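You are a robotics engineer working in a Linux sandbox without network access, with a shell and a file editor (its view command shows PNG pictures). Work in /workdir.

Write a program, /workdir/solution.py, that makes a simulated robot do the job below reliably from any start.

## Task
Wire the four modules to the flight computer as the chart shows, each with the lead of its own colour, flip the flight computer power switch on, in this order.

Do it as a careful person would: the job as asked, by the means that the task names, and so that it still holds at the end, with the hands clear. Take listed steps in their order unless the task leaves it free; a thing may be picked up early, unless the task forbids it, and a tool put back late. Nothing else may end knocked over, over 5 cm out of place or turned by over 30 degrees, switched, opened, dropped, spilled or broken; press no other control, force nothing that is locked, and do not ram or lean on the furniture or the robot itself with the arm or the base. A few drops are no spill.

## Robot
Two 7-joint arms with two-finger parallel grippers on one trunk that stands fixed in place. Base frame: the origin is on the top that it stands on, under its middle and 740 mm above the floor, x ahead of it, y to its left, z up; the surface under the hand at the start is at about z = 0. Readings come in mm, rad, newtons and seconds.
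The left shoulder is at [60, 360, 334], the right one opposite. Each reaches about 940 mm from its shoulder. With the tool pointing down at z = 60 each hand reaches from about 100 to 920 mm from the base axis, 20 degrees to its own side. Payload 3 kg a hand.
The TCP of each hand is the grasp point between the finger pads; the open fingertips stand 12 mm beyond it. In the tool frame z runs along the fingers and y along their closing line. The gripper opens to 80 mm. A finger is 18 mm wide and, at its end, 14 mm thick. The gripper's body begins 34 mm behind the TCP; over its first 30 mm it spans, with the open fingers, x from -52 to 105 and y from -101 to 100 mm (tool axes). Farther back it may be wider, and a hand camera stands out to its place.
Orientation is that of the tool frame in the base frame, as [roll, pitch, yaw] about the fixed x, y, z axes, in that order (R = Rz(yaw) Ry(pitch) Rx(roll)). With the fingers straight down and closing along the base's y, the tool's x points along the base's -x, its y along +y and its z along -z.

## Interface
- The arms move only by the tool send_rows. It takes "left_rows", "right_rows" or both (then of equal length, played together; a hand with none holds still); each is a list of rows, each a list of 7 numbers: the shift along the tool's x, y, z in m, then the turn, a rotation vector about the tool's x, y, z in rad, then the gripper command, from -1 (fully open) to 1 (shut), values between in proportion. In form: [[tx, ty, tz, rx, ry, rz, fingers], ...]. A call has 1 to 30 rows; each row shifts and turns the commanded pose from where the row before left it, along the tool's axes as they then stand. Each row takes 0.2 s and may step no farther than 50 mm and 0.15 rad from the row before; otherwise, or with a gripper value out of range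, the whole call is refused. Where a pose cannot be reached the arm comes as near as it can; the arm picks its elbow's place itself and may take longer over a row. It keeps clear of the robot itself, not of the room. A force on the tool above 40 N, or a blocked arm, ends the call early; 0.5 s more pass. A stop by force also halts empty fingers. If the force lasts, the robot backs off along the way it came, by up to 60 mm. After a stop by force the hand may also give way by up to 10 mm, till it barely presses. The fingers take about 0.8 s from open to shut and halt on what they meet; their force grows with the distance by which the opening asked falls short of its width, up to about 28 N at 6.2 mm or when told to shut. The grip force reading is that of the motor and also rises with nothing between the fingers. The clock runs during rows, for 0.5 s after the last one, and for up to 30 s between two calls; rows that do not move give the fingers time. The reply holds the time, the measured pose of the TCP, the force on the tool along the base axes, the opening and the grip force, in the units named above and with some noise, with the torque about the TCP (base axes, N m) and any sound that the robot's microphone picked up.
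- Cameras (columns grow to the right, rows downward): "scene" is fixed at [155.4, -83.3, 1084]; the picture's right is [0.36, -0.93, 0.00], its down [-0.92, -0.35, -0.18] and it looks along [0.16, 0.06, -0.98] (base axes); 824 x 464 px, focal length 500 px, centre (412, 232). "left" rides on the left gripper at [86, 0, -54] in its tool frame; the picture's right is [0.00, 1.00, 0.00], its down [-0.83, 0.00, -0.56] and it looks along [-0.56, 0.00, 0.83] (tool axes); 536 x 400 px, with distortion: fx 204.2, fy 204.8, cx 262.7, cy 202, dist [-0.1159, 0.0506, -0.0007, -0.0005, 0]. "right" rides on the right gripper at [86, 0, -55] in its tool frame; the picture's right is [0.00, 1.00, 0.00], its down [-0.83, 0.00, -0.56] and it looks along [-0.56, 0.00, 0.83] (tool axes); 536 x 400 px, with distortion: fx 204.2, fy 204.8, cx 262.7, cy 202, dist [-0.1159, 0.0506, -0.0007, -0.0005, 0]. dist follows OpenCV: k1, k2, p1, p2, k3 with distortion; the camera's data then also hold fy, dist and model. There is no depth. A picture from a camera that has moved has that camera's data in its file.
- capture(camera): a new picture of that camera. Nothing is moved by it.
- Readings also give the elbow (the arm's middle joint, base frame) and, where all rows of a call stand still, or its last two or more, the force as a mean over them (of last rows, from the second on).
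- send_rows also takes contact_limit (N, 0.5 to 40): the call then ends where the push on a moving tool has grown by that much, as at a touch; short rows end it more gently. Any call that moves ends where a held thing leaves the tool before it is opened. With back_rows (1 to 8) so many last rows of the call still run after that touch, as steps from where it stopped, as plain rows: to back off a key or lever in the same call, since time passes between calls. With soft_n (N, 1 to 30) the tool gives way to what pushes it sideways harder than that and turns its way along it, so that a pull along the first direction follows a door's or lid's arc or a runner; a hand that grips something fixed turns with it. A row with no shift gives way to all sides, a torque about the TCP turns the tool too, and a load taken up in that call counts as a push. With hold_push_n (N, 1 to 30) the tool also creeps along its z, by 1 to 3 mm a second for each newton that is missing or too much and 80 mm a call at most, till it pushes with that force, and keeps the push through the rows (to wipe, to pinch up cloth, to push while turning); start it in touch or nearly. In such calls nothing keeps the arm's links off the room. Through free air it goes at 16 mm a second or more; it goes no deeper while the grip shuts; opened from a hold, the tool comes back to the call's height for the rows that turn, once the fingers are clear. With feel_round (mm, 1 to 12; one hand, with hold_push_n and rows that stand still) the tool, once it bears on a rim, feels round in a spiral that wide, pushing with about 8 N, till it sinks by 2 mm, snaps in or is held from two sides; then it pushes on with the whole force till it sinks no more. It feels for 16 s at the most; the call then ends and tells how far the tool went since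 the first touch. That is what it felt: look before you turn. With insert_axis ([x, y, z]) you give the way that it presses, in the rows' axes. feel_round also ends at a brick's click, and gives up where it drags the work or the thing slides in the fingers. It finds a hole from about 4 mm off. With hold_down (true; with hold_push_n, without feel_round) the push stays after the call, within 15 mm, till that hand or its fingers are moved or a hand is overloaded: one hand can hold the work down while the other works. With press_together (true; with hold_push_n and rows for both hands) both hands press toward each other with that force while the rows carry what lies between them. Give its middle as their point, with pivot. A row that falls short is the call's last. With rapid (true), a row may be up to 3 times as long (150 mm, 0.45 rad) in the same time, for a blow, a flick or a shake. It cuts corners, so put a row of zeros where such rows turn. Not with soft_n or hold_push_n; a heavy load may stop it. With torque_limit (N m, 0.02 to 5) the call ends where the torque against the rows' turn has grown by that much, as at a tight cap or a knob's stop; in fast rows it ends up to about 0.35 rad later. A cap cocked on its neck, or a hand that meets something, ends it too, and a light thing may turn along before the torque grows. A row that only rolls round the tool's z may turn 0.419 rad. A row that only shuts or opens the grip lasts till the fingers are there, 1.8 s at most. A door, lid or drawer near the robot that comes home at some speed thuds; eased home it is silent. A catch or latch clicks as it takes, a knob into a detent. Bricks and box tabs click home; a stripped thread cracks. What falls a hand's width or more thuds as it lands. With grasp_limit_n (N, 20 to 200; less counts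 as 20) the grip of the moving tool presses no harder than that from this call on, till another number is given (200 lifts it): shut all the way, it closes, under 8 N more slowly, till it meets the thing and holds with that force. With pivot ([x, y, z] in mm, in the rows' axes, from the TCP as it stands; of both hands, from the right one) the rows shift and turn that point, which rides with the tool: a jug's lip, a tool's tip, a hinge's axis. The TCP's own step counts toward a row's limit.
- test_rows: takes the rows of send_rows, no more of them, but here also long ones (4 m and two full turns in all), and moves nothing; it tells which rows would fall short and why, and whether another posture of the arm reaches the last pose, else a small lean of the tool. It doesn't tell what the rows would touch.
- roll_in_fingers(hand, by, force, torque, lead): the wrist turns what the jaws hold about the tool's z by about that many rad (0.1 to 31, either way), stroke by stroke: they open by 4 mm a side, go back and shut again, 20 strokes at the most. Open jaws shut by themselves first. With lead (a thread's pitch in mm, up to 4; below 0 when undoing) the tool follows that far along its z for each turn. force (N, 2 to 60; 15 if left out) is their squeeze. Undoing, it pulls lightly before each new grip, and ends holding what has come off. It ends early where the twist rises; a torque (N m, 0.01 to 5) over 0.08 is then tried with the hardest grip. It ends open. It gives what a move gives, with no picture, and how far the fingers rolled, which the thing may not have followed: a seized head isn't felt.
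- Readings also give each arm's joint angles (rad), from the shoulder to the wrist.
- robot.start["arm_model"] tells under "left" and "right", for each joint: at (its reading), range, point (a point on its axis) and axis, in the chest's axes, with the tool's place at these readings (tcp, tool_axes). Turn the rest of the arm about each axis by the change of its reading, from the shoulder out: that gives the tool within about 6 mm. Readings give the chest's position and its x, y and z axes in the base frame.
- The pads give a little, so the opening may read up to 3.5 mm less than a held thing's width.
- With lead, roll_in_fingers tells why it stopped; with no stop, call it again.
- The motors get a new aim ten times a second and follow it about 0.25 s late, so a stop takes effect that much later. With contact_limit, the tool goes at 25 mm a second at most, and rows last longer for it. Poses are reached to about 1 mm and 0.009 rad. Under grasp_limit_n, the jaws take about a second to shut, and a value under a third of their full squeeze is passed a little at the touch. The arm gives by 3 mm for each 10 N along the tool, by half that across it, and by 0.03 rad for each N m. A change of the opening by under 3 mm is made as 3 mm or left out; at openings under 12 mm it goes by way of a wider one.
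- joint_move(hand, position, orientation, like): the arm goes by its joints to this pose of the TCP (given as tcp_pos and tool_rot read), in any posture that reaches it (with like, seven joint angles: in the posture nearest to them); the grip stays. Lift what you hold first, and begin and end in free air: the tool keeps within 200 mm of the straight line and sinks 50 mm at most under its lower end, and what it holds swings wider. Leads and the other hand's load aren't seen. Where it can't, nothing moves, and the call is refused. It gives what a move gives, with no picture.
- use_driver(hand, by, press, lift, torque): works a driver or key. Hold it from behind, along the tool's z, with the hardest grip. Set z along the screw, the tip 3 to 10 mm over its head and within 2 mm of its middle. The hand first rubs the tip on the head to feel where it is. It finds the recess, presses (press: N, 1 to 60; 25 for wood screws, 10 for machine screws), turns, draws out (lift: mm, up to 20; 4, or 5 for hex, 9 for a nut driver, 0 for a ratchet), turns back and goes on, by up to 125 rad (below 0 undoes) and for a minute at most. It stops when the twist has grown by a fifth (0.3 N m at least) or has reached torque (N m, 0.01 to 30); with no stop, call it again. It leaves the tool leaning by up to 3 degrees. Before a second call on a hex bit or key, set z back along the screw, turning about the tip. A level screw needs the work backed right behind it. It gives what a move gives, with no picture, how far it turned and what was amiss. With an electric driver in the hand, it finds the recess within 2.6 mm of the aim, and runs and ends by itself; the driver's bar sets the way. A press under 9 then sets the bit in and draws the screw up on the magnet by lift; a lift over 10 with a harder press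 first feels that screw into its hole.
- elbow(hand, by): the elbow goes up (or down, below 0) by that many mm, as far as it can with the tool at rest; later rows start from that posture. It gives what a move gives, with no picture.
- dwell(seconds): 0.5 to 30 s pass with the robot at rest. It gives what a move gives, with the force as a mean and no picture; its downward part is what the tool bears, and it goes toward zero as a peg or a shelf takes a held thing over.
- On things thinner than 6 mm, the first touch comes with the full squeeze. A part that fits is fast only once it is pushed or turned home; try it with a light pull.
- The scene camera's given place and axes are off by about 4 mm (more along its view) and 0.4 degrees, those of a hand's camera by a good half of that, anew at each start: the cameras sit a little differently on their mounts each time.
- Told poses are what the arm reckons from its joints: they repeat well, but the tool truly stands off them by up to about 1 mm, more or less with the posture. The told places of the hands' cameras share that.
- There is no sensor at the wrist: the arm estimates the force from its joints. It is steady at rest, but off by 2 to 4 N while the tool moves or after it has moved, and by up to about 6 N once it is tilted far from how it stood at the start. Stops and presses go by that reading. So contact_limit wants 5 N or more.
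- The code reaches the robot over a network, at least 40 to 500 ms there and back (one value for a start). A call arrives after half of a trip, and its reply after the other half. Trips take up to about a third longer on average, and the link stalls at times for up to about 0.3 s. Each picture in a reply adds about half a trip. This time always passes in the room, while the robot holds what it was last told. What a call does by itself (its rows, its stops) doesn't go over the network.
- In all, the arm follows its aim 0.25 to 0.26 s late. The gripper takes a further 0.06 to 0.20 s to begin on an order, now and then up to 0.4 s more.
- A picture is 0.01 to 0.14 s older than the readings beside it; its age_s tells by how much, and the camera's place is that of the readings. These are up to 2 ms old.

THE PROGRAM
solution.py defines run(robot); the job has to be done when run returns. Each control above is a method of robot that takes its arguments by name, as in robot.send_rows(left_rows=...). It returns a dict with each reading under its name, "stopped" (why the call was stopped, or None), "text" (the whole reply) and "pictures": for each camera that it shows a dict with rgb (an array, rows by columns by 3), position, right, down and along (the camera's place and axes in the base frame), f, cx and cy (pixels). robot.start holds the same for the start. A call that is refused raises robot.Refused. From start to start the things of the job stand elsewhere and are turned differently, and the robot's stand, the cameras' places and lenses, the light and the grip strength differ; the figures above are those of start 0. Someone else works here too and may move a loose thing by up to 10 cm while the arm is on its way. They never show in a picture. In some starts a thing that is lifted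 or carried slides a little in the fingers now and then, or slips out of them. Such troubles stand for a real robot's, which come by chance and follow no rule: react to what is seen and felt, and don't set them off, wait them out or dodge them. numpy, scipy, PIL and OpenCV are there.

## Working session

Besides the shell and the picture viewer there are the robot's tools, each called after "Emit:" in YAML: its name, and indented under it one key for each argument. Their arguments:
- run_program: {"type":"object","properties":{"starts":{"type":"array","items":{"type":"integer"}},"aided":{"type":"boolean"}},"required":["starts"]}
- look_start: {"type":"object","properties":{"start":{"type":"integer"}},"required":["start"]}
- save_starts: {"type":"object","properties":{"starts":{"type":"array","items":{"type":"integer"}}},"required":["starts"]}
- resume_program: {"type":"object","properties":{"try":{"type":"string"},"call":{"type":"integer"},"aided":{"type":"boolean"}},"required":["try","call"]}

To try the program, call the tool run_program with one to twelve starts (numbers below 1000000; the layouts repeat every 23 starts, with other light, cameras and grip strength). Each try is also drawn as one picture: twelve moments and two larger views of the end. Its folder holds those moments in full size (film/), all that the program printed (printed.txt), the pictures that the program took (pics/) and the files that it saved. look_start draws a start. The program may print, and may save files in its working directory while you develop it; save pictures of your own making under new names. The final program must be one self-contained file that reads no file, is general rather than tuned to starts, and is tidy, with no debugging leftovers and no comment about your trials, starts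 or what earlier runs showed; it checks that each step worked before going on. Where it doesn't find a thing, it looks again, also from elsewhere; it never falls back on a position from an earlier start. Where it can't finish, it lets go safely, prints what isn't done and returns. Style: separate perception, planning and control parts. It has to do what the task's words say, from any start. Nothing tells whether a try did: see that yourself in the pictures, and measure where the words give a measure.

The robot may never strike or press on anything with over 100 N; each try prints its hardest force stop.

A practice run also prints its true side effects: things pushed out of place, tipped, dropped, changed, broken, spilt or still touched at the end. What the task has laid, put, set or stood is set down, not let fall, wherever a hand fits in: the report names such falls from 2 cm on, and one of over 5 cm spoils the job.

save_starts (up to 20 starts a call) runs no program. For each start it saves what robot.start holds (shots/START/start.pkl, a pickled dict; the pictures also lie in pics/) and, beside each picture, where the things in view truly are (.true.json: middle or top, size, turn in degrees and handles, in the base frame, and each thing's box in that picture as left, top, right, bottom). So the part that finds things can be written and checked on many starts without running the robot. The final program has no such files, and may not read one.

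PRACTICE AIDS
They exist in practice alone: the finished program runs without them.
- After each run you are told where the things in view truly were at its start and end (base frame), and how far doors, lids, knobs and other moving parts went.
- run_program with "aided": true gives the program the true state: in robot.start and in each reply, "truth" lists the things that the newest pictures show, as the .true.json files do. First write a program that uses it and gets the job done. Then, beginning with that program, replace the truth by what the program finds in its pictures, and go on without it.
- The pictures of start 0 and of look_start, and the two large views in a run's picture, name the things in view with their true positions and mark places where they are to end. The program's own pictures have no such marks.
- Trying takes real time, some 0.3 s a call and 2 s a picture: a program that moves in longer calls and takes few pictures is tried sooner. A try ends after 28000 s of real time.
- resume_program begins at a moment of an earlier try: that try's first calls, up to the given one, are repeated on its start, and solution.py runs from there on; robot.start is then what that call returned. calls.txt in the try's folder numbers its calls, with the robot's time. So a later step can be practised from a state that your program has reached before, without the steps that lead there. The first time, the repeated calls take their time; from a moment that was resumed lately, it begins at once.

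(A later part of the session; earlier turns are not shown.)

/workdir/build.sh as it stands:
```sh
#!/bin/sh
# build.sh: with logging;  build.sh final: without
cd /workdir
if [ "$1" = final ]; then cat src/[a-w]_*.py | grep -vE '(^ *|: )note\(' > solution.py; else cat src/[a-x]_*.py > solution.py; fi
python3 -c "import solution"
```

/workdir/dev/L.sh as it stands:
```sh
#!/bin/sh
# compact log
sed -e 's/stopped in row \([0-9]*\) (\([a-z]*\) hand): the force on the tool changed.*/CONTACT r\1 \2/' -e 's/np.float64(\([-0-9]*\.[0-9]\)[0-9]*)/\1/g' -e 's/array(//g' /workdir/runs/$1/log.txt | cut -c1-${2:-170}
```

```bash
cd /workdir && cat src/a_geometry.py src/e_control.py | tail -n +421; cat src/x_debug.py; cat dev/S.sh
```

```text
        s, views = arm.sign, []
        poses = [hand((-30, 90 * s, 150)), hand((-25, 10 * s, 125), -0.7 * s), hand((0, 0, 150), lean=-0.4),
                 hand((-25, -10 * s, 125), 0.7 * s), hand((-30, -90 * s, 150)), hand((-45, 0, 115), lean=0.12)]
        for rise in (0, 35):
            for pose in poses:
                arm.travel(frame @ pose.shifted((0, 0, rise)))
                views.append(arm.look())
            found = calibrate(views, frame, arm.grey)
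            if found:
                arm.mount, arm.rig_frame = found
                note('calibrated', arm.side, arm.mount[:3], np.degrees(arm.mount[3:]), arm.rig_frame.p, np.degrees(arm.rig_frame.yaw))
                return
        raise Setback('the port labels could not be made out')

    def find_modules(self, arm):
        """The places of the modules on this arm's side."""
        modules = {}
        for y in (250, 180, 330):
            arm.travel(arm.rig_frame @ hand((-50, y * arm.sign, 140)))
            seen = find_modules(arm.look(), arm.rig_frame)
            modules = {**{colour: place for colour, place in seen.items() if place * arm.sign > 0}, **modules}
            if len(modules) >= len(COLOURS) / 2:
                break
        return modules

    def read_chart(self, arm):
        """The port of each colour, from the first place where this arm can read the chart; or None."""
        for x, y, z in ((0, 0, 410), (-40, 60, 380), (-20, -60, 440)):
            arm.travel(arm.rig_frame @ hand((x, y * arm.sign, z), lean=0.3))
            ports = read_chart(arm.look(), arm.rig_frame)
            if ports:
                return ports
        return None

    # ------------------------------------------------------------- the plugs that are in

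    def check_sockets(self, views):
        """See whether each plug that was put in is still home: from close by where in doubt, and once all are in."""
        rig = self.rig
        doubted = [socket for socket in rig.sockets if socket.filled
                   and (not rig.unwired() or find_seated(views, socket.colour, rig.frame @ socket.seat) is None)]
        if not doubted:
            return
        for arm in self.arms.values():
            self.park()
            for socket in sorted(doubted, key=lambda socket: -arm.sign * socket.y):
                if self.nearer_arm(rig.frame(socket.seat.p)) is arm:
                    self.check_socket(arm, socket)
        self.park()

    def check_socket(self, arm, socket):
        """Look at a plug from close by, and push it home again if its cable has pulled it askew or back."""
        off = self.look_at_seat(arm, socket)
        if off is not None and (off.p[0] < -0.8 or np.linalg.norm(off.p) > 2.4 or abs(off.yaw) > 0.042):
            self.straighten(arm, socket, off.at_height(0))
            off = self.look_at_seat(arm, socket)
        socket.filled = off is not None and np.linalg.norm(off.p) < 2.5

    def look_at_seat(self, arm, socket):
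        """The pose of the plug in this socket, relative to where it should sit; or None."""
        seat, arm.command = arm.rig_frame @ socket.seat, FULL_OPENING
        for pose in (hand((-5, 0, 120), lean=-0.3), hand((-20, 0, 85))):
            arm.travel(seat @ pose)
            view = arm.look(self.rig)
            off = find_seated([view], socket.colour, seat)
            if off is not None:
                note('skew', socket.name, np.degrees(find_skew(view, seat)))
                return level(off.p, find_skew(view, seat))
        return None

    def straighten(self, arm, socket, off):
        """Grip a plug that sits so far off its seat, turn it square and push it home."""
        grip, seat = grips_for(self.rig, socket)[0], arm.rig_frame @ socket.seat
        tool, arm.command, arm.opening = seat @ off @ grip.tool, grip.opening, grip.opening
        with suppress(Setback):
            arm.go(tool.shifted((0, 0, 50)))
            arm.straddle(tool, 16)
            arm.fingers(0)
            arm.play(seat @ grip.tool, seat @ Frame((6, 0, 0)) @ grip.tool, step=2, contact_limit=PUSH_LIMIT)
            note('straighten', socket.name, grip.back, arm.width, (seat @ grip.tool).inv(arm.pose.p))
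            arm.play(seat @ grip.tool)
        arm.release()

    # ------------------------------------------------------------------- the loose leads

    def trace(self, colours, views):
        """Map the table and trace these leads, then the wired ones.

        More pictures are taken until all of them show whole, and after setbacks."""
        frame = self.rig.frame
        further = [(-165, 220, 240, -0.35), (-60, 420, 200), (-60, 140, 170)]
        for count, place in enumerate(further):
            views = views + self.look_down(frame, *place)
            table = TableMap(views, self.rig.solids(), (30, frame.p[0] + 110), frame.p[1] + (-620, 620))
            leads = {colour: table.lead(colour, self.rig.seats(colour)) for colour in colours}
            if count >= self.setbacks // 2 and all(lead and lead.whole for lead in leads.values()):
                break
        for colour, lead in leads.items(): note('lead', colour, lead and (len(lead.cable) * 5, lead.whole, [p and (p.pose.p[:2].round().tolist(), round(np.degrees(p.pose.yaw)), round(float(p.quality), 2), p.on_side) for p in lead.plugs]))
        if leads[colours[0]] is None:
            raise Setback(f'the {colours[0]} lead was not found')
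        wired = [table.lead(colour, self.rig.seats(colour)) for colour in COLOURS if colour not in colours]
        return table, {colour: lead for colour, lead in leads.items() if lead}, [lead for lead in wired if lead]

    def look_close(self, arm, near):
        """A map of the table round a point, from where the hand stands."""
        return TableMap([arm.look(self.rig)], self.rig.solids(), *(near[:2, None] + (-70, 70)))

    def pick(self, arm, colour, expected, grip):
        """Look at the plug twice on the way down and take it; gives its pose in the tool's frame."""
        arm.command = grip.opening
        arm.go(*approach(expected @ grip.tool))
        table = self.look_close(arm, expected.p)
        seen = [plug.level for plug in table.plugs(colour)
                if np.linalg.norm(plug.pose.p - expected.p) < 25 and abs((expected.inv @ plug.pose).yaw) < 0.8]
        if not seen or not Room(table, self.rig, colour, seen[0].p).suits(seen[0], grip):
            raise Setback('the plug does not lie free where it was seen')
        arm.go((seen[0] @ grip.tool).shifted((0, 0, 30)), contact_limit=TOUCH_LIMIT)
        plug = measure_plug(table.views + [arm.look(self.rig)], colour, seen[0])
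        note('pick', plug.pose.p, np.degrees(Rotation.from_matrix(plug.pose.R).as_euler('xyz')), plug.quality, plug.on_side)
        if plug.quality < 0.5 or plug.on_side:
            raise Setback('the plug does not lie flat')
        tool = plug.level @ grip.tool
        arm.straddle(tool, 13)
        arm.settle(tool)
        held = Frame(arm.pose.inv(plug.level.p) * (1, 0, 1), grip.tool.inv.R)
        arm.take(grip.widths, grip.opening)
        return held

    def insert(self, arm, socket, grip, held):
        """Line the held plug up with its socket and push it home; tells whether it snapped in."""
        view = arm.look(self.rig)
        pose, quality = fit_plug([view], socket.colour, view.tool @ held, grip.play)
        slid = (view.tool @ held).inv @ pose
        note('held', slid.p, np.degrees(Rotation.from_matrix(slid.R).as_rotvec()), quality, arm.width)
        if quality < 0.3 or np.linalg.norm(slid.p) > 5:
            return False
        ahead, stand_off = arm.rig_frame.R[:, 0], arm.pose
        home = arm.rig_frame @ socket.seat @ pose.inv @ view.tool
        before = home.shifted(-15 * ahead)
        arm.go(before.shifted((0, 0, 6) - 12 * ahead), before, step=15, contact_limit=TOUCH_LIMIT)
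        arm.settle(before, 0.3)
        if arm.push_home(home, ahead):
            return True
        arm.play(arm.pose.shifted(-25 * ahead), step=4)
        arm.carry([stand_off], grip)
        return False

    def do_carry(self, arm, move):
        """Take a plug and put it in; or set it down, where it has no socket or does not go in."""
        held = self.pick(arm, move.colour, move.start, move.grip)
        if move.socket:
            arm.carry(carry_path(self.rig, arm.pose, move.socket.y), move.grip)
            move.socket.filled = self.insert(arm, move.socket, move.grip, held)
        else:
            arm.carry(lift_path(self.rig, arm.pose), move.grip)
        if move.socket and move.socket.filled:
            arm.release()
        else:
            arm.put_down(move.spot @ move.grip.tool)

    def do_drag(self, arm, move):
        """Look at the cable from close by, pinch it and draw it along as far as it follows lightly."""
        arm.command = PINCH_OPENING
        arm.go(*approach(move.start))
        table = self.look_close(arm, move.start.p)
        cable = move.start.inv(np.insert(table.places(table.tints[move.colour] > 1), 2, 0, axis=1))
        cable = cable[(np.abs(cable[:, :2]) < (6, 12)).all(1)]
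        if len(cable) < 5:
            raise Setback('the cable is no longer where it was seen')
        aside = np.median(cable[:, 1])
        pinch = move.start @ Frame((0, aside - np.clip(aside, -PINCH_PLAY, PINCH_PLAY), 0))
        arm.touch_down(pinch)
        note('pinch', arm.pose.p[2])
        arm.take((1.0, 6.5), PINCH_RELEASE)
        arm.move(pinch.at_height(DRAG_Z), move.end, step=15, contact_limit=PULL_LIMIT)
        arm.put_down(arm.pose, above=6)

    def do_rake(self, arm, move):
        """Sweep a cable out from the rig with the shut fingers."""
        arm.command = 0
        arm.go(*approach(move.start))
        arm.touch_down(move.start)
        arm.move(move.end, step=15, contact_limit=PULL_LIMIT)
        arm.play(arm.pose.shifted(self.rig.frame.R @ (8, 0, 30)), step=15)

    def choose_move(self, views):
        """The best move that an arm can reach, as the leads lie now."""
        colours = sorted(self.rig.unwired(), key=lambda colour: self.turns[colour] // self.MOVES_IN_TURN)
        self.turns[colours[0]] += 1
        table, leads, wired = self.trace(colours, views)
        self.park()
        for move in plan_moves(table, self.rig, leads, wired, self.done)[:30]:
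            if self.arms[move.sign].reaches(move.tools):
                self.turns[colours[0]] -= move.colour != colours[0]
                return move
        raise Setback(f'the {colours[0]} lead is out of reach')

    def wire(self):
        """Look, make the best move and look again, until all plugs are seen to be home."""
        actions = {Carry: self.do_carry, Drag: self.do_drag, Rake: self.do_rake}
        for _ in range(self.MOST_MOVES):
            try:
                views = self.look_down(self.rig.frame, -55, 200)
                self.check_sockets(views)
                if not self.rig.unwired():
                    return
                move = self.choose_move(views)
                note('MOVE', move.colour, self.arms[move.sign].side, round(move.cost), move.start.p[:2].round(), round(np.degrees(move.start.yaw)), *((move.socket.name if move.socket else move.spot.p[:2].round(), move.grip.back, move.grip.lean) if isinstance(move, Carry) else ('drag' if type(move) is Drag else 'RAKE', move.end.p[:2].round())))
                self.done.append(move)
                actions[type(move)](self.arms[move.sign], move)
                self.setbacks = 0
            except (Setback, self.robot.Refused) as reason:
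                note('SETBACK', reason)
                print(f'Looking again, as {reason}.')
                self.setbacks += 1
            self.park()
        raise Setback('the leads could not all be wired')

    # ----------------------------------------------------------------------- the switch

    def find_switch(self, arm):
        """The middle of the switch's cap in the rig's frame, from three sides."""
        arm.command = FULL_OPENING
        for z in (175, 210):
            views = []
            for pose in (hand((20, 0, z), -0.5), hand((20, -140, z), 0.5), hand((50, -70, z), lean=-0.3)):
                arm.travel(arm.rig_frame @ pose)
                views.append(arm.look())
            cap = find_switch(views, arm.rig_frame)
            note('switch', cap)
            if cap is not None:
                return cap
        raise Setback('the power switch was not found')

    def switch_on(self):
        """Tip the lever over with the shut fingers, and see that it stays there."""
        self.park()
        arm = self.nearer_arm(self.rig.frame(COMPUTER_TOP[1].mean(0)))
        cap = self.find_switch(arm)
        for farther in (0, 2, 4):
            if cap[0] < SWITCH_PIVOT_X:
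                arm.command = 0
                start = arm.rig_frame @ hand(cap + (-24, 0, 7))
                arm.go(start.at_height(140), start.at_height(105))
                arm.go(start, step=8, contact_limit=TOUCH_LIMIT)
                arm.play(start.shifted(arm.rig_frame.R[:, 0] * (25 + farther)), step=3, contact_limit=20)
                note('pushed', arm.rig_frame.inv(arm.pose.p), arm.heard('click'))
                arm.move(start, start.at_height(150))
                cap = self.find_switch(arm)
        self.switched_on = cap[0] > SWITCH_PIVOT_X

    def report(self):
        """Print what is not done."""
        if self.rig is None:
            print('Not done: no lead is wired.')
        else:
            for socket in self.rig.sockets:
                if not socket.filled:
                    print(f'Not done: the {socket.colour} lead is not in {socket.name}.')
        print('Done: all is wired and the power is on.' if self.switched_on else 'Not done: the power is not on.')


def run(robot):
    """Do the job.  Whatever stops it, the hands set down what they hold and come clear."""
    job = Job(robot)
    try:
        job.find_rig()
        job.wire()
        job.switch_on()
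    except Exception as reason:
        note('CRASH', traceback.format_exc())
        print(f'Stopped: {reason}.')
    job.park()
    job.report()


import pickle, time, traceback
np.set_printoptions(precision=2, suppress=True, linewidth=170)
_CAP, _N = 3200, [0]
def note(*a):
    if a[0] == 'survey':
        return
    a = [round(float(x), 2) if isinstance(x, (float, np.floating)) else x for x in a]
    with open('log.txt', 'a') as f: print('#%d' % _N[0], *a, file=f)
class _Rec:
    def __init__(s, robot):
        s._r, s.start, s.Refused = robot, robot.start, robot.Refused
        s._keep('start', {}, robot.start)
    def _keep(s, name, kw, r):
        d = dict(r)
        if d.get('pictures'):
            d['pictures'] = {c: {k: (cv2.imencode('.png', np.ascontiguousarray(v))[1] if k == 'rgb' else v) for k, v in p.items()} for c, p in d['pictures'].items() if name != 'start'}
        with open('rec.pkl', 'ab') as f: pickle.dump((name, kw, d), f)
    def __getattr__(s, name):
        def call(**kw):
            _N[0] += 1
            try: r = getattr(s._r, name)(**kw)
            except s.Refused as e:
                s._keep(name, kw, {'refused': str(e)}); note('REFUSED', name, e); raise
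            s._keep(name, kw, r)
            ex = [l[:260] for l in r['text'].split('\n') if not l.startswith(('left_', 'right_', 'chest', 'time_s', 'every row', 'stops so far', 'taken')) and 'joints allow' not in l]
            if ex: note('  .', name, r.get('time_s'), *ex)
            if (r.get('time_s') or 0) > _CAP: raise SystemExit('time cap')
            return r
        return call
_run = run
def run(robot):
    t = time.time()
    try: _run(_Rec(robot))
    except BaseException:
        note('CRASH', traceback.format_exc()); print('CRASH', traceback.format_exc()[-400:])
    note('END', round(time.time() - t))
#!/bin/sh
# one line per move
/workdir/dev/L.sh $1 400 | grep -vE " sits | calib| module (red|green|blue|yellow) | chart " | sed '/CRASH/,$d' | python3 -c "
import sys,re
out='';odd=''
for l in sys.stdin:
    l=l.strip(); w=l.split()
    if len(w)<2: continue
    k=w[1]; rest=' '.join(w[2:])
    rest=re.sub(r'\s+',' ',rest).replace('[ ','[').replace('. ',' ').replace('.]',']').replace('.0,',',').replace('.0]',']').replace('the ','').replace(' module','-m')
    if k=='lead':
        f=('-' if 'None' in rest.split()[1] else '')+('!' if re.match(r'\w+ \(\d+, (np.)?False',rest) else '')+('s' if 'True)' in rest else '')
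        if f: odd+=' '+rest[0]+f
    elif k=='MOVE':
        r=rest.split(); out+='\n'+w[0]+odd+' '+r[0][0]+r[1][0].upper()+' '+' '.join(r[2:]).replace(' 8.0 ',' ').replace('24.3 0.0','boot').replace('drag','D').replace('port ','').replace('] 0','] ') ; odd=''
    elif k=='pick':
        if float(rest.split('] ')[-1].split()[0])<0.7 or 'True' in rest: out+=' |pk '+rest.split('] ')[-1]
    elif k=='pinch':
        if abs(float(w[2])-13.2)>0.5: out+=' |pz '+rest
    elif k in('push','feel','rock'): out+=' |'+k[0]+('OK' if 'True' in rest else re.sub(r'^\w+ ','',rest))
    elif k=='held':
        if float(w[-2])<0.55 or abs(float(re.findall(r'-?[\d.]+',rest)[0]))>2.8: out+=' |held '+re.sub(r'(\.\d)\d',r'\1',rest)
    elif k=='.':
        if 'CONTACT' in rest and 'heard' not in rest: out+=' c'+w[0][1:]
        elif 'test_rows' in rest: out+=' t!'
        elif ('heard: snap' in rest or 'since first' in rest) and 'pop' not in rest: pass
        else: out+=' <'+w[0]+' '+' '.join(rest.split()[2:])[:${2:-50}]+'>'
    elif k=='SETBACK': out+=odd+' |SB'+w[0]+' '+rest[:32]; odd=''
    elif k in('switch','pushed'): pass
    else: out+=' |'+w[0]+' '+k+' '+rest[:60]
print(out)
"
```

```bash
cd /workdir && ./build.sh
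```

```text
(no output)
```

Emit:
run_program:
  starts: [1011,1022,1003,1021,1001,1002,1004,1006]
  aided: true

```text
start 1011: the program ran to its end; ended at 968 s after 562 calls; force stops 0; side effects: none; picture: runs/038_start1011/film.png
truly, at the start (base frame, mm): data lead middle [244.0, 119.0, 3.0]; plug middle [382.0, 126.0, 7.0], turned -114.0 degrees; plug middle [332.0, 13.0, 7.0], turned -114.0 degrees; data lead middle [153.0, -181.0, 3.0]; plug middle [275.0, -118.0, 7.0], turned -90.0 degrees; plug middle [276.0, -242.0, 7.0], turned -90.0 degrees; data lead middle [356.0, 250.0, 3.0]; plug middle [461.0, 339.0, 7.0], turned -76.0 degrees; plug middle [490.0, 219.0, 7.0], turned -76.0 degrees; data lead middle [230.0, 23.0, 4.0]; plug middle [359.0, 70.0, 7.0], turned -96.0 degrees; plug middle [345.0, -53.0, 7.0], turned -96.0 degrees; flight computer power switch middle [497.0, 30.0, 72.0], turned to -0.0 degrees (shut 0.0, open 50.0); wiring chart middle [624.0, 100.0, 171.0], turned -90.0 degrees; brushless motor middle [764.0, 362.0, 178.0], turned 70.0 degrees; brushless motor middle [756.0, 282.0, 178.0], turned 110.0 degrees
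truly, at the end (base frame, mm): data lead middle [362.0, 230.0, 9.0]; plug middle [440.0, 410.0, 24.0], turned -89.0 degrees; plug middle [440.0, 52.0, 25.0], turned -91.0 degrees; data lead middle [319.0, 226.0, 9.0]; plug middle [440.0, 290.0, 24.0], turned -90.0 degrees; plug middle [440.0, 180.0, 24.0], turned -90.0 degrees; data lead middle [318.0, -38.0, 11.0]; plug middle [440.0, 20.0, 25.0], turned -90.0 degrees; plug middle [440.0, -90.0, 24.0], turned -90.0 degrees; data lead middle [348.0, -47.0, 10.0]; plug middle [440.0, 116.0, 24.0], turned -90.0 degrees; plug middle [440.0, -210.0, 24.0], turned -90.0 degrees; flight computer power switch middle [513.0, 30.0, 72.0], turned to 49.9 degrees (shut 0.0, open 50.0)
truly, parts that move: flight computer power switch turns from 0 (shut) to 50 (open) degrees: -0 at the start, -0 to 49.9 on the way, 49.9 at the end
Done: all is wired and the power is on.

start 1022: the program ran to its end; ended at 894 s after 450 calls; force stops 0; side effects: none; picture: runs/038_start1022/film.png
truly, at the start (base frame, mm): data lead middle [223.0, 73.0, 3.0]; plug middle [326.0, 165.0, 7.0], turned -75.0 degrees; plug middle [358.0, 45.0, 7.0], turned -75.0 degrees; data lead middle [259.0, -380.0, 3.0]; plug middle [352.0, -278.0, 7.0], turned -69.0 degrees; plug middle [396.0, -394.0, 7.0], turned -69.0 degrees; data lead middle [301.0, 145.0, 4.0]; plug middle [395.0, 245.0, 7.0], turned -70.0 degrees; plug middle [437.0, 128.0, 7.0], turned -70.0 degrees; data lead middle [295.0, -201.0, 3.0]; plug middle [412.0, -130.0, 7.0], turned -85.0 degrees; plug middle [422.0, -254.0, 7.0], turned -85.0 degrees; flight computer power switch middle [497.0, -70.0, 72.0], turned to -0.0 degrees (shut 0.0,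 open 50.0); brushless motor middle [764.0, 262.0, 178.0], turned 70.0 degrees; brushless motor middle [756.0, 182.0, 178.0], turned 110.0 degrees; servo middle [870.0, 190.0, 179.0], turned -8.0 degrees
truly, at the end (base frame, mm): data lead middle [362.0, 130.0, 10.0]; plug middle [440.0, 310.0, 24.0], turned -90.0 degrees; plug middle [440.0, -48.0, 24.0], turned -90.0 degrees; data lead middle [318.0, 129.0, 10.0]; plug middle [440.0, 190.0, 24.0], turned -90.0 degrees; plug middle [440.0, 80.0, 24.0], turned -90.0 degrees; data lead middle [318.0, -138.0, 11.0]; plug middle [440.0, -80.0, 25.0], turned -90.0 degrees; plug middle [440.0, -190.0, 24.0], turned -90.0 degrees; data lead middle [349.0, -145.0, 10.0]; plug middle [440.0, 16.0, 24.0], turned -90.0 degrees; plug middle [440.0, -310.0, 24.0], turned -90.0 degrees; flight computer power switch middle [513.0, -70.0, 72.0], turned to 49.9 degrees (shut 0.0, open 50.0)
truly, parts that move: flight computer power switch turns from 0 (shut) to 50 (open) degrees: -0 at the start, -0 to 49.9 on the way, 49.9 at the end
Looking again, as the plug does not lie free where it was seen.
Done: all is wired and the power is on.

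start 1003: the program ran to its end; ended at 878 s after 532 calls; force stops 0; side effects: none; picture: runs/038_start1003/film.png
truly, at the start (base frame, mm): data lead middle [275.0, 117.0, 4.0]; plug middle [384.0, 193.0, 7.0], turned -84.0 degrees; plug middle [410.0, 72.0, 7.0], turned -84.0 degrees; data lead middle [285.0, -207.0, 4.0]; plug middle [420.0, -235.0, 7.0], turned -125.0 degrees; plug middle [342.0, -332.0, 7.0], turned -130.0 degrees; data lead middle [250.0, 246.0, 4.0]; plug middle [338.0, 359.0, 7.0], turned -63.0 degrees; plug middle [379.0, 244.0, 7.0], turned -59.0 degrees; data lead middle [270.0, -154.0, 3.0]; plug middle [347.0, -39.0, 7.0], turned -62.0 degrees; plug middle [407.0, -149.0, 7.0], turned -61.0 degrees; flight computer power switch middle [497.0, -70.0, 72.0], turned to -0.0 degrees (shut 0.0, open 50.0); wiring chart middle [624.0, 0.0, 171.0], turned -90.0 degrees; brushless motor middle [764.0, 262.0, 178.0], turned 70.0 degrees; servo middle [880.0, 260.0, 179.0], turned 10.0 degrees
truly, at the end (base frame, mm): data lead middle [362.0, 130.0, 9.0]; plug middle [440.0, 310.0, 24.0], turned -90.0 degrees; plug middle [440.0, -48.0, 24.0], turned -90.0 degrees; data lead middle [318.0, 136.0, 10.0]; plug middle [440.0, 190.0, 24.0], turned -90.0 degrees; plug middle [440.0, 80.0, 24.0], turned -90.0 degrees; data lead middle [318.0, -129.0, 11.0]; plug middle [440.0, -80.0, 25.0], turned -90.0 degrees; plug middle [440.0, -190.0, 24.0], turned -90.0 degrees; data lead middle [349.0, -145.0, 10.0]; plug middle [441.0, 16.0, 24.0], turned -90.0 degrees; plug middle [441.0, -310.0, 24.0], turned -90.0 degrees; flight computer power switch middle [513.0, -70.0, 72.0], turned to 49.9 degrees (shut 0.0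, open 50.0)
truly, parts that move: flight computer power switch turns from 0 (shut) to 50 (open) degrees: -0 at the start, -0 to 49.9 on the way, 49.9 at the end
Done: all is wired and the power is on.

start 1021: the program ran to its end; ended at 914 s after 531 calls; force stops 0; side effects: none; picture: runs/038_start1021/film.png
truly, at the start (base frame, mm): data lead middle [196.0, 164.0, 3.0]; plug middle [316.0, 230.0, 7.0], turned -88.0 degrees; plug middle [321.0, 106.0, 7.0], turned -88.0 degrees; plug middle [279.0, -115.0, 7.0], turned -89.0 degrees; data lead middle [299.0, 380.0, 3.0]; plug middle [422.0, 440.0, 7.0], turned -91.0 degrees; plug middle [421.0, 316.0, 7.0], turned -91.0 degrees; data lead middle [243.0, -52.0, 3.0]; plug middle [340.0, 36.0, 7.0], turned -70.0 degrees; plug middle [383.0, -81.0, 7.0], turned -70.0 degrees; flight computer power switch middle [497.0, 30.0, 72.0], turned to -0.0 degrees (shut 0.0, open 50.0); wiring chart middle [624.0, 100.0, 171.0], turned -90.0 degrees; brushless motor middle [764.0, 362.0, 178.0], turned 70.0 degrees; brushless motor middle [756.0, 282.0, 178.0], turned 110.0 degrees; servo middle [870.0, 290.0, 179.0], turned -8.0 degrees; sanding stick middle [845.0, 205.0, 167.0], turned 3.0 degrees
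truly, at the end (base frame, mm): data lead middle [363.0, 230.0, 9.0]; plug middle [440.0, 410.0, 24.0], turned -90.0 degrees; plug middle [440.0, 52.0, 24.0], turned -90.0 degrees; data lead middle [318.0, 235.0, 10.0]; plug middle [440.0, 290.0, 24.0], turned -89.0 degrees; plug middle [440.0, 180.0, 24.0], turned -90.0 degrees; data lead middle [318.0, -38.0, 10.0]; plug middle [440.0, 20.0, 25.0], turned -90.0 degrees; plug middle [440.0, -90.0, 24.0], turned -90.0 degrees; data lead middle [348.0, -44.0, 10.0]; plug middle [440.0, 116.0, 24.0], turned -90.0 degrees; plug middle [440.0, -210.0, 24.0], turned -91.0 degrees; flight computer power switch middle [513.0, 30.0, 72.0], turned to 49.9 degrees (shut 0.0, open 50.0)
truly, parts that move: flight computer power switch turns from 0 (shut) to 50 (open) degrees: -0 at the start, -0 to 49.9 on the way, 49.9 at the end
Done: all is wired and the power is on.

start 1001: the program ran to its end; ended at 755 s after 451 calls; force stops 0; side effects: none; picture: runs/038_start1001/film.png
truly, at the start (base frame, mm): data lead middle [228.0, 57.0, 3.0]; plug middle [332.0, 148.0, 7.0], turned -76.0 degrees; plug middle [362.0, 28.0, 7.0], turned -76.0 degrees; data lead middle [280.0, -393.0, 3.0]; plug middle [351.0, -276.0, 7.0], turned -58.0 degrees; plug middle [417.0, -381.0, 7.0], turned -58.0 degrees; data lead middle [242.0, 344.0, 3.0]; plug middle [375.0, 381.0, 7.0], turned -101.0 degrees; plug middle [350.0, 259.0, 7.0], turned -101.0 degrees; data lead middle [341.0, -164.0, 3.0]; plug middle [471.0, -119.0, 7.0], turned -98.0 degrees; plug middle [455.0, -242.0, 7.0], turned -98.0 degrees; flight computer power switch middle [497.0, -70.0, 72.0], turned to -0.0 degrees (shut 0.0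, open 50.0); brushless motor middle [764.0, 262.0, 178.0], turned 70.0 degrees; wiring chart middle [624.0, 0.0, 171.0], turned -90.0 degrees; servo middle [880.0, 260.0, 179.0], turned 10.0 degrees
truly, at the end (base frame, mm): data lead middle [362.0, 131.0, 9.0]; plug middle [440.0, 310.0, 24.0], turned -90.0 degrees; plug middle [440.0, -48.0, 24.0], turned -91.0 degrees; data lead middle [317.0, 133.0, 9.0]; plug middle [440.0, 190.0, 24.0], turned -90.0 degrees; plug middle [439.0, 80.0, 23.0], turned -89.0 degrees; data lead middle [318.0, -137.0, 11.0]; plug middle [440.0, -80.0, 25.0], turned -90.0 degrees; plug middle [440.0, -190.0, 23.0], turned -90.0 degrees; data lead middle [349.0, -147.0, 10.0]; plug middle [440.0, 16.0, 24.0], turned -90.0 degrees; plug middle [440.0, -310.0, 24.0], turned -90.0 degrees; flight computer power switch middle [513.0, -70.0, 72.0], turned to 49.9 degrees (shut 0.0, open 50.0)
truly, parts that move: flight computer power switch turns from 0 (shut) to 50 (open) degrees: -0 at the start, -0 to 49.9 on the way, 49.9 at the end
Done: all is wired and the power is on.

start 1002: the program ran to its end; ended at 896 s after 481 calls; force stops 0; side effects: none; picture: runs/038_start1002/film.png
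truly, at the start (base frame, mm): data lead middle [189.0, 62.0, 4.0]; plug middle [303.0, 140.0, 7.0], turned -82.0 degrees; plug middle [318.0, 17.0, 7.0], turned -83.0 degrees; data lead middle [267.0, -368.0, 3.0]; plug middle [378.0, -288.0, 7.0], turned -81.0 degrees; plug middle [398.0, -410.0, 7.0], turned -81.0 degrees; data lead middle [288.0, 129.0, 3.0]; plug middle [349.0, 252.0, 7.0], turned -53.0 degrees; plug middle [424.0, 153.0, 7.0], turned -53.0 degrees; data lead middle [195.0, -86.0, 3.0]; plug middle [318.0, -24.0, 7.0], turned -90.0 degrees; plug middle [318.0, -148.0, 7.0], turned -90.0 degrees; flight computer power switch middle [497.0, -70.0, 72.0], turned to -0.0 degrees (shut 0.0, open 50.0); brushless motor middle [764.0, 262.0, 178.0], turned 70.0 degrees; brushless motor middle [756.0, 182.0, 178.0], turned 110.0 degrees; servo middle [870.0, 190.0, 179.0], turned -8.0 degrees
truly, at the end (base frame, mm): data lead middle [362.0, 131.0, 10.0]; plug middle [440.0, 310.0, 24.0], turned -90.0 degrees; plug middle [440.0, -48.0, 25.0], turned -90.0 degrees; data lead middle [318.0, 133.0, 10.0]; plug middle [441.0, 190.0, 24.0], turned -90.0 degrees; plug middle [440.0, 80.0, 24.0], turned -90.0 degrees; data lead middle [318.0, -135.0, 11.0]; plug middle [440.0, -80.0, 25.0], turned -90.0 degrees; plug middle [440.0, -190.0, 24.0], turned -90.0 degrees; data lead middle [349.0, -145.0, 10.0]; plug middle [440.0, 16.0, 24.0], turned -90.0 degrees; plug middle [441.0, -310.0, 24.0], turned -90.0 degrees; flight computer power switch middle [513.0, -70.0, 72.0], turned to 49.9 degrees (shut 0.0, open 50.0)
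truly, parts that move: flight computer power switch turns from 0 (shut) to 50 (open) degrees: -0 at the start, -0 to 49.9 on the way, 49.9 at the end
Done: all is wired and the power is on.

start 1004: the program ran to its end; ended at 871 s after 516 calls; force stops 0; side effects: none; picture: runs/038_start1004/film.png
truly, at the start (base frame, mm): data lead middle [287.0, 88.0, 3.0]; plug middle [414.0, 142.0, 7.0], turned -94.0 degrees; plug middle [406.0, 18.0, 7.0], turned -94.0 degrees; data lead middle [288.0, -203.0, 3.0]; plug middle [397.0, -108.0, 7.0], turned -82.0 degrees; plug middle [414.0, -231.0, 7.0], turned -82.0 degrees; data lead middle [212.0, 139.0, 4.0]; plug middle [322.0, 222.0, 7.0], turned -80.0 degrees; plug middle [344.0, 100.0, 7.0], turned -80.0 degrees; data lead middle [193.0, -70.0, 3.0]; plug middle [308.0, 6.0, 7.0], turned -83.0 degrees; plug middle [322.0, -118.0, 7.0], turned -83.0 degrees; flight computer power switch middle [497.0, -70.0, 72.0], turned to -0.0 degrees (shut 0.0, open 50.0); wiring chart middle [624.0, 0.0, 171.0], turned -90.0 degrees; brushless motor middle [764.0, 262.0, 178.0], turned 70.0 degrees; propeller middle [880.0, -210.0, 168.0], turned -2.0 degrees
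truly, at the end (base frame, mm): data lead middle [362.0, 130.0, 9.0]; plug middle [440.0, 310.0, 24.0], turned -89.0 degrees; plug middle [440.0, -48.0, 24.0], turned -90.0 degrees; data lead middle [320.0, 115.0, 11.0]; plug middle [440.0, 190.0, 24.0], turned -90.0 degrees; plug middle [440.0, 80.0, 25.0], turned -90.0 degrees; data lead middle [318.0, -130.0, 11.0]; plug middle [440.0, -80.0, 25.0], turned -90.0 degrees; plug middle [440.0, -190.0, 24.0], turned -90.0 degrees; data lead middle [348.0, -147.0, 10.0]; plug middle [440.0, 16.0, 24.0], turned -90.0 degrees; plug middle [440.0, -310.0, 24.0], turned -90.0 degrees; flight computer power switch middle [513.0, -70.0, 72.0], turned to 49.9 degrees (shut 0.0, open 50.0)
truly, parts that move: flight computer power switch turns from 0 (shut) to 50 (open) degrees: -0 at the start, -0 to 49.9 on the way, 49.9 at the end
Done: all is wired and the power is on.

start 1006: the program ran to its end; ended at 1125 s after 628 calls; force stops 0; side effects: none; picture: runs/038_start1006/film.png
truly, at the start (base frame, mm): data lead middle [374.0, 32.0, 3.0]; plug middle [449.0, 148.0, 7.0], turned -60.0 degrees; plug middle [512.0, 41.0, 7.0], turned -60.0 degrees; data lead middle [249.0, -440.0, 3.0]; plug middle [317.0, -321.0, 7.0], turned -57.0 degrees; plug middle [386.0, -424.0, 7.0], turned -57.0 degrees; data lead middle [172.0, 186.0, 3.0]; plug middle [292.0, 254.0, 7.0], turned -87.0 degrees; plug middle [298.0, 130.0, 7.0], turned -87.0 degrees; data lead middle [237.0, -131.0, 3.0]; plug middle [372.0, -158.0, 7.0], turned -128.0 degrees; plug middle [295.0, -256.0, 7.0], turned -128.0 degrees; flight computer power switch middle [497.0, -170.0, 72.0], turned to -0.0 degrees (shut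 0.0, open 50.0); wiring chart middle [624.0, -100.0, 171.0], turned -90.0 degrees; brushless motor middle [764.0, 162.0, 178.0], turned 70.0 degrees; propeller balancer test button middle [810.0, -82.0, 197.0], slid to -0.0 (shut 0.0, open 3.0)
truly, at the end (base frame, mm): data lead middle [362.0, 31.0, 9.0]; plug middle [440.0, 210.0, 24.0], turned -90.0 degrees; plug middle [440.0, -148.0, 24.0], turned -91.0 degrees; data lead middle [319.0, 27.0, 10.0]; plug middle [440.0, 90.0, 24.0], turned -90.0 degrees; plug middle [440.0, -20.0, 24.0], turned -90.0 degrees; data lead middle [318.0, -237.0, 11.0]; plug middle [440.0, -180.0, 25.0], turned -90.0 degrees; plug middle [440.0, -290.0, 24.0], turned -90.0 degrees; data lead middle [348.0, -245.0, 10.0]; plug middle [440.0, -84.0, 24.0], turned -90.0 degrees; plug middle [440.0, -410.0, 24.0], turned -91.0 degrees; flight computer power switch middle [513.0, -170.0, 72.0], turned to 49.9 degrees (shut 0.0, open 50.0)
truly, parts that move: flight computer power switch turns from 0 (shut) to 50 (open) degrees: -0 at the start, -0 to 49.9 on the way, 49.9 at the end; propeller balancer test button slides from 0 (shut) to 3 (open) mm: -0 at the start, -0 to -0 on the way, -0 at the end
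Looking again, as the left arm was stopped on its way.
Done: all is wired and the power is on.
```

```bash
cd /workdir; for s in 1011 1022 1003 1021 1001 1002 1004 1006; do echo "== $s"; grep -E "skew|straighten" runs/038_start$s/log.txt | tr '\n' ';' | sed 's/the //g; s/ module//g; s/skew //g'; echo; dev/S.sh 038_start$s 40 | awk 'NF{n++} /\|SB|<| c[0-9]|RAKE|t!|\|[fr]/{print substr($0,1,200)} END{print n" moves"}'; done
```

```text
== 1011
#498 red 3.0;#503 straighten red 8.0 19.0 [ 1.49  0.14 -0.66];#508 red 2.7;#510 yellow 0.35;#515 straighten yellow 8.0 19.0 [ 1.29  1.23 -0.71];#520 yellow 0.94;#522 port A 1.17;#524 port C 1.3;#526 port E 3.19;#531 straighten port E 24.3 5.6 [-1.13 -0.12  0.25];#536 port E -0.88;#538 port F 0.22;#542 blue -0.87;#544 green 0.79;
#336 yL 81 [339 -275] -8 yellow-m 0.28 c352 |p[-9.8 -0.4 -0.4] |fOK
#365 yL 0 [280 -66] -87 A 0 c382 |p[-8 -0.2 0.1] |fOK
#472 gL 0 [373 22] -1 F boot |pOK |#498 skew red-m 3.0 c503 |#503 straighten red-m 8.0 19.0 [1.49 0.14 -0.66] |#508 skew red-m 2.7 |#510 skew yellow-m 0.35 c515 |#515 straighten yellow-m 8.0 19.0 [1.2
17 moves
== 1022
#416 red 1.58;#418 yellow 0.09;#420 port A 1.4;#422 port C 1.14;#426 blue -0.27;#428 green 0.49;#430 port F 0.75;#432 port E 1.01;
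#143 rR 18 [337 238] 49 red-m 0.28 c156 |p[-6.3 0 0.2] |fOK
#225 yL 40 [218 -70] 45 yellow-m 0.28 |SB#227 plug does not lie free where it 
#389 gR 0 [370 -78] -3 F boot |pOK |#416 skew red-m 1.58 |#418 skew yellow-m 0.09 |#420 skew port A 1.4 |#422 skew port C 1.14 |#426 skew blue-m -0.27 |#428 skew green-m 0.49 |#430 skew port F 0.75 |#
15 moves
== 1003
#499 red -0.54;#501 yellow -1.06;#503 port A -0.26;#505 port C -0.23;#508 blue -0.8;#510 green -0.59;#512 port F -0.73;#514 port E 1.2;
#472 yL 0 [246 -174] -85 A 0 |pOK |#499 skew red-m -0.54 |#501 skew yellow-m -1.06 |#503 skew port A -0.26 |#505 skew port C -0.23 |#508 skew blue-m -0.8 |#510 skew green-m -0.59 |#512 skew port F -0.
18 moves
== 1021
#488 red 2.34;#490 yellow 1.32;#492 port A 0.93;#494 port C 1.56;#496 port E 1.16;#498 port F 0.58;#501 blue -0.28;#506 straighten blue 8.0 19.1 [-2.17 -0.3   0.57];#511 blue -0.41;#513 green -0.16;
#333 yR 54 [193 70] 70 yellow-m 0.28 c346 |p[-6.8 0.3 0.3] |fOK
#464 gL 0 [371 22] -3 F boot |pOK |#488 skew red-m 2.34 |#490 skew yellow-m 1.32 |#492 skew port A 0.93 |#494 skew port C 1.56 |#496 skew port E 1.16 |#498 skew port F 0.58 |#501 skew blue-m -0.28 |#5
17 moves
== 1001
#417 red 0.92;#419 yellow 0.42;#421 port A 1.46;#423 port C 0.52;#427 blue -0.37;#429 green 0.68;#431 port F 0.35;#433 port E 0.11;
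#224 bL 0 [391 -112] 13 C 0 |pOK t!
#391 gR 0 [372 -81] -2 F boot |pOK |#417 skew red-m 0.92 |#419 skew yellow-m 0.42 |#421 skew port A 1.46 |#423 skew port C 0.52 |#427 skew blue-m -0.37 |#429 skew green-m 0.68 |#431 skew port F 0.35 |
14 moves
== 1002
#438 red 0.82;#440 yellow 0.34;#445 straighten yellow 8.0 19.1 [ 0.02  0.02 -0.67];#450 yellow -0.12;#452 port A 0.2;#454 port C 0.22;#457 blue -0.26;#459 green 0.21;#461 port F -0.35;#463 port E 0.62;
#410 gR 0 [370 -78] -1 F boot |pOK |#438 skew red-m 0.82 |#440 skew yellow-m 0.34 |#445 straighten yellow-m 8.0 19.1 [0.02 0.02 -0.67] |#450 skew yellow-m -0.12 |#452 skew port A 0.2 |#454 skew port C
15 moves
== 1004
#472 red 1.83;#474 yellow -0.55;#480 straighten yellow 8.0 19.2 [ 1.08  0.07 -0.41];#485 yellow -0.76;#487 port A 0.93;#489 port C 1.36;#492 blue -0.22;#494 green 0.07;#496 port F 0.05;#498 port E 1.54;
#307 bL 0 [248 -51] 69 C 0 c327 |p[-6.5 -0 -0.9] |fOK
#444 yR 18 [384 177] 10 yellow-m 0.28 |pOK |#472 skew red-m 1.83 |#474 skew yellow-m -0.55 c480 |#480 straighten yellow-m 8.0 19.2 [1.08 0.07 -0.41] |#485 skew yellow-m -0.76 |#487 skew port A 0.93 |#
16 moves
== 1006
#594 red -0.34;#596 yellow 0.61;#600 blue -0.55;#602 green 0.81;#604 port F 0.35;#606 port E 1.0;#608 port C 1.85;#610 port A 2.04;
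#241 rL 8 [274 78] 51 red-m 0.28 <#251 stopped in row 9 (left hand): held thing> |SB#251 left arm was stopped on its way
#571 gR 2 [371 -193] -1 F boot |pOK |#594 skew red-m -0.34 |#596 skew yellow-m 0.61 |#600 skew blue-m -0.55 |#602 skew green-m 0.81 |#604 skew port F 0.35 |#606 skew port E 1.0 |#608 skew port C 1.85 
22 moves
```

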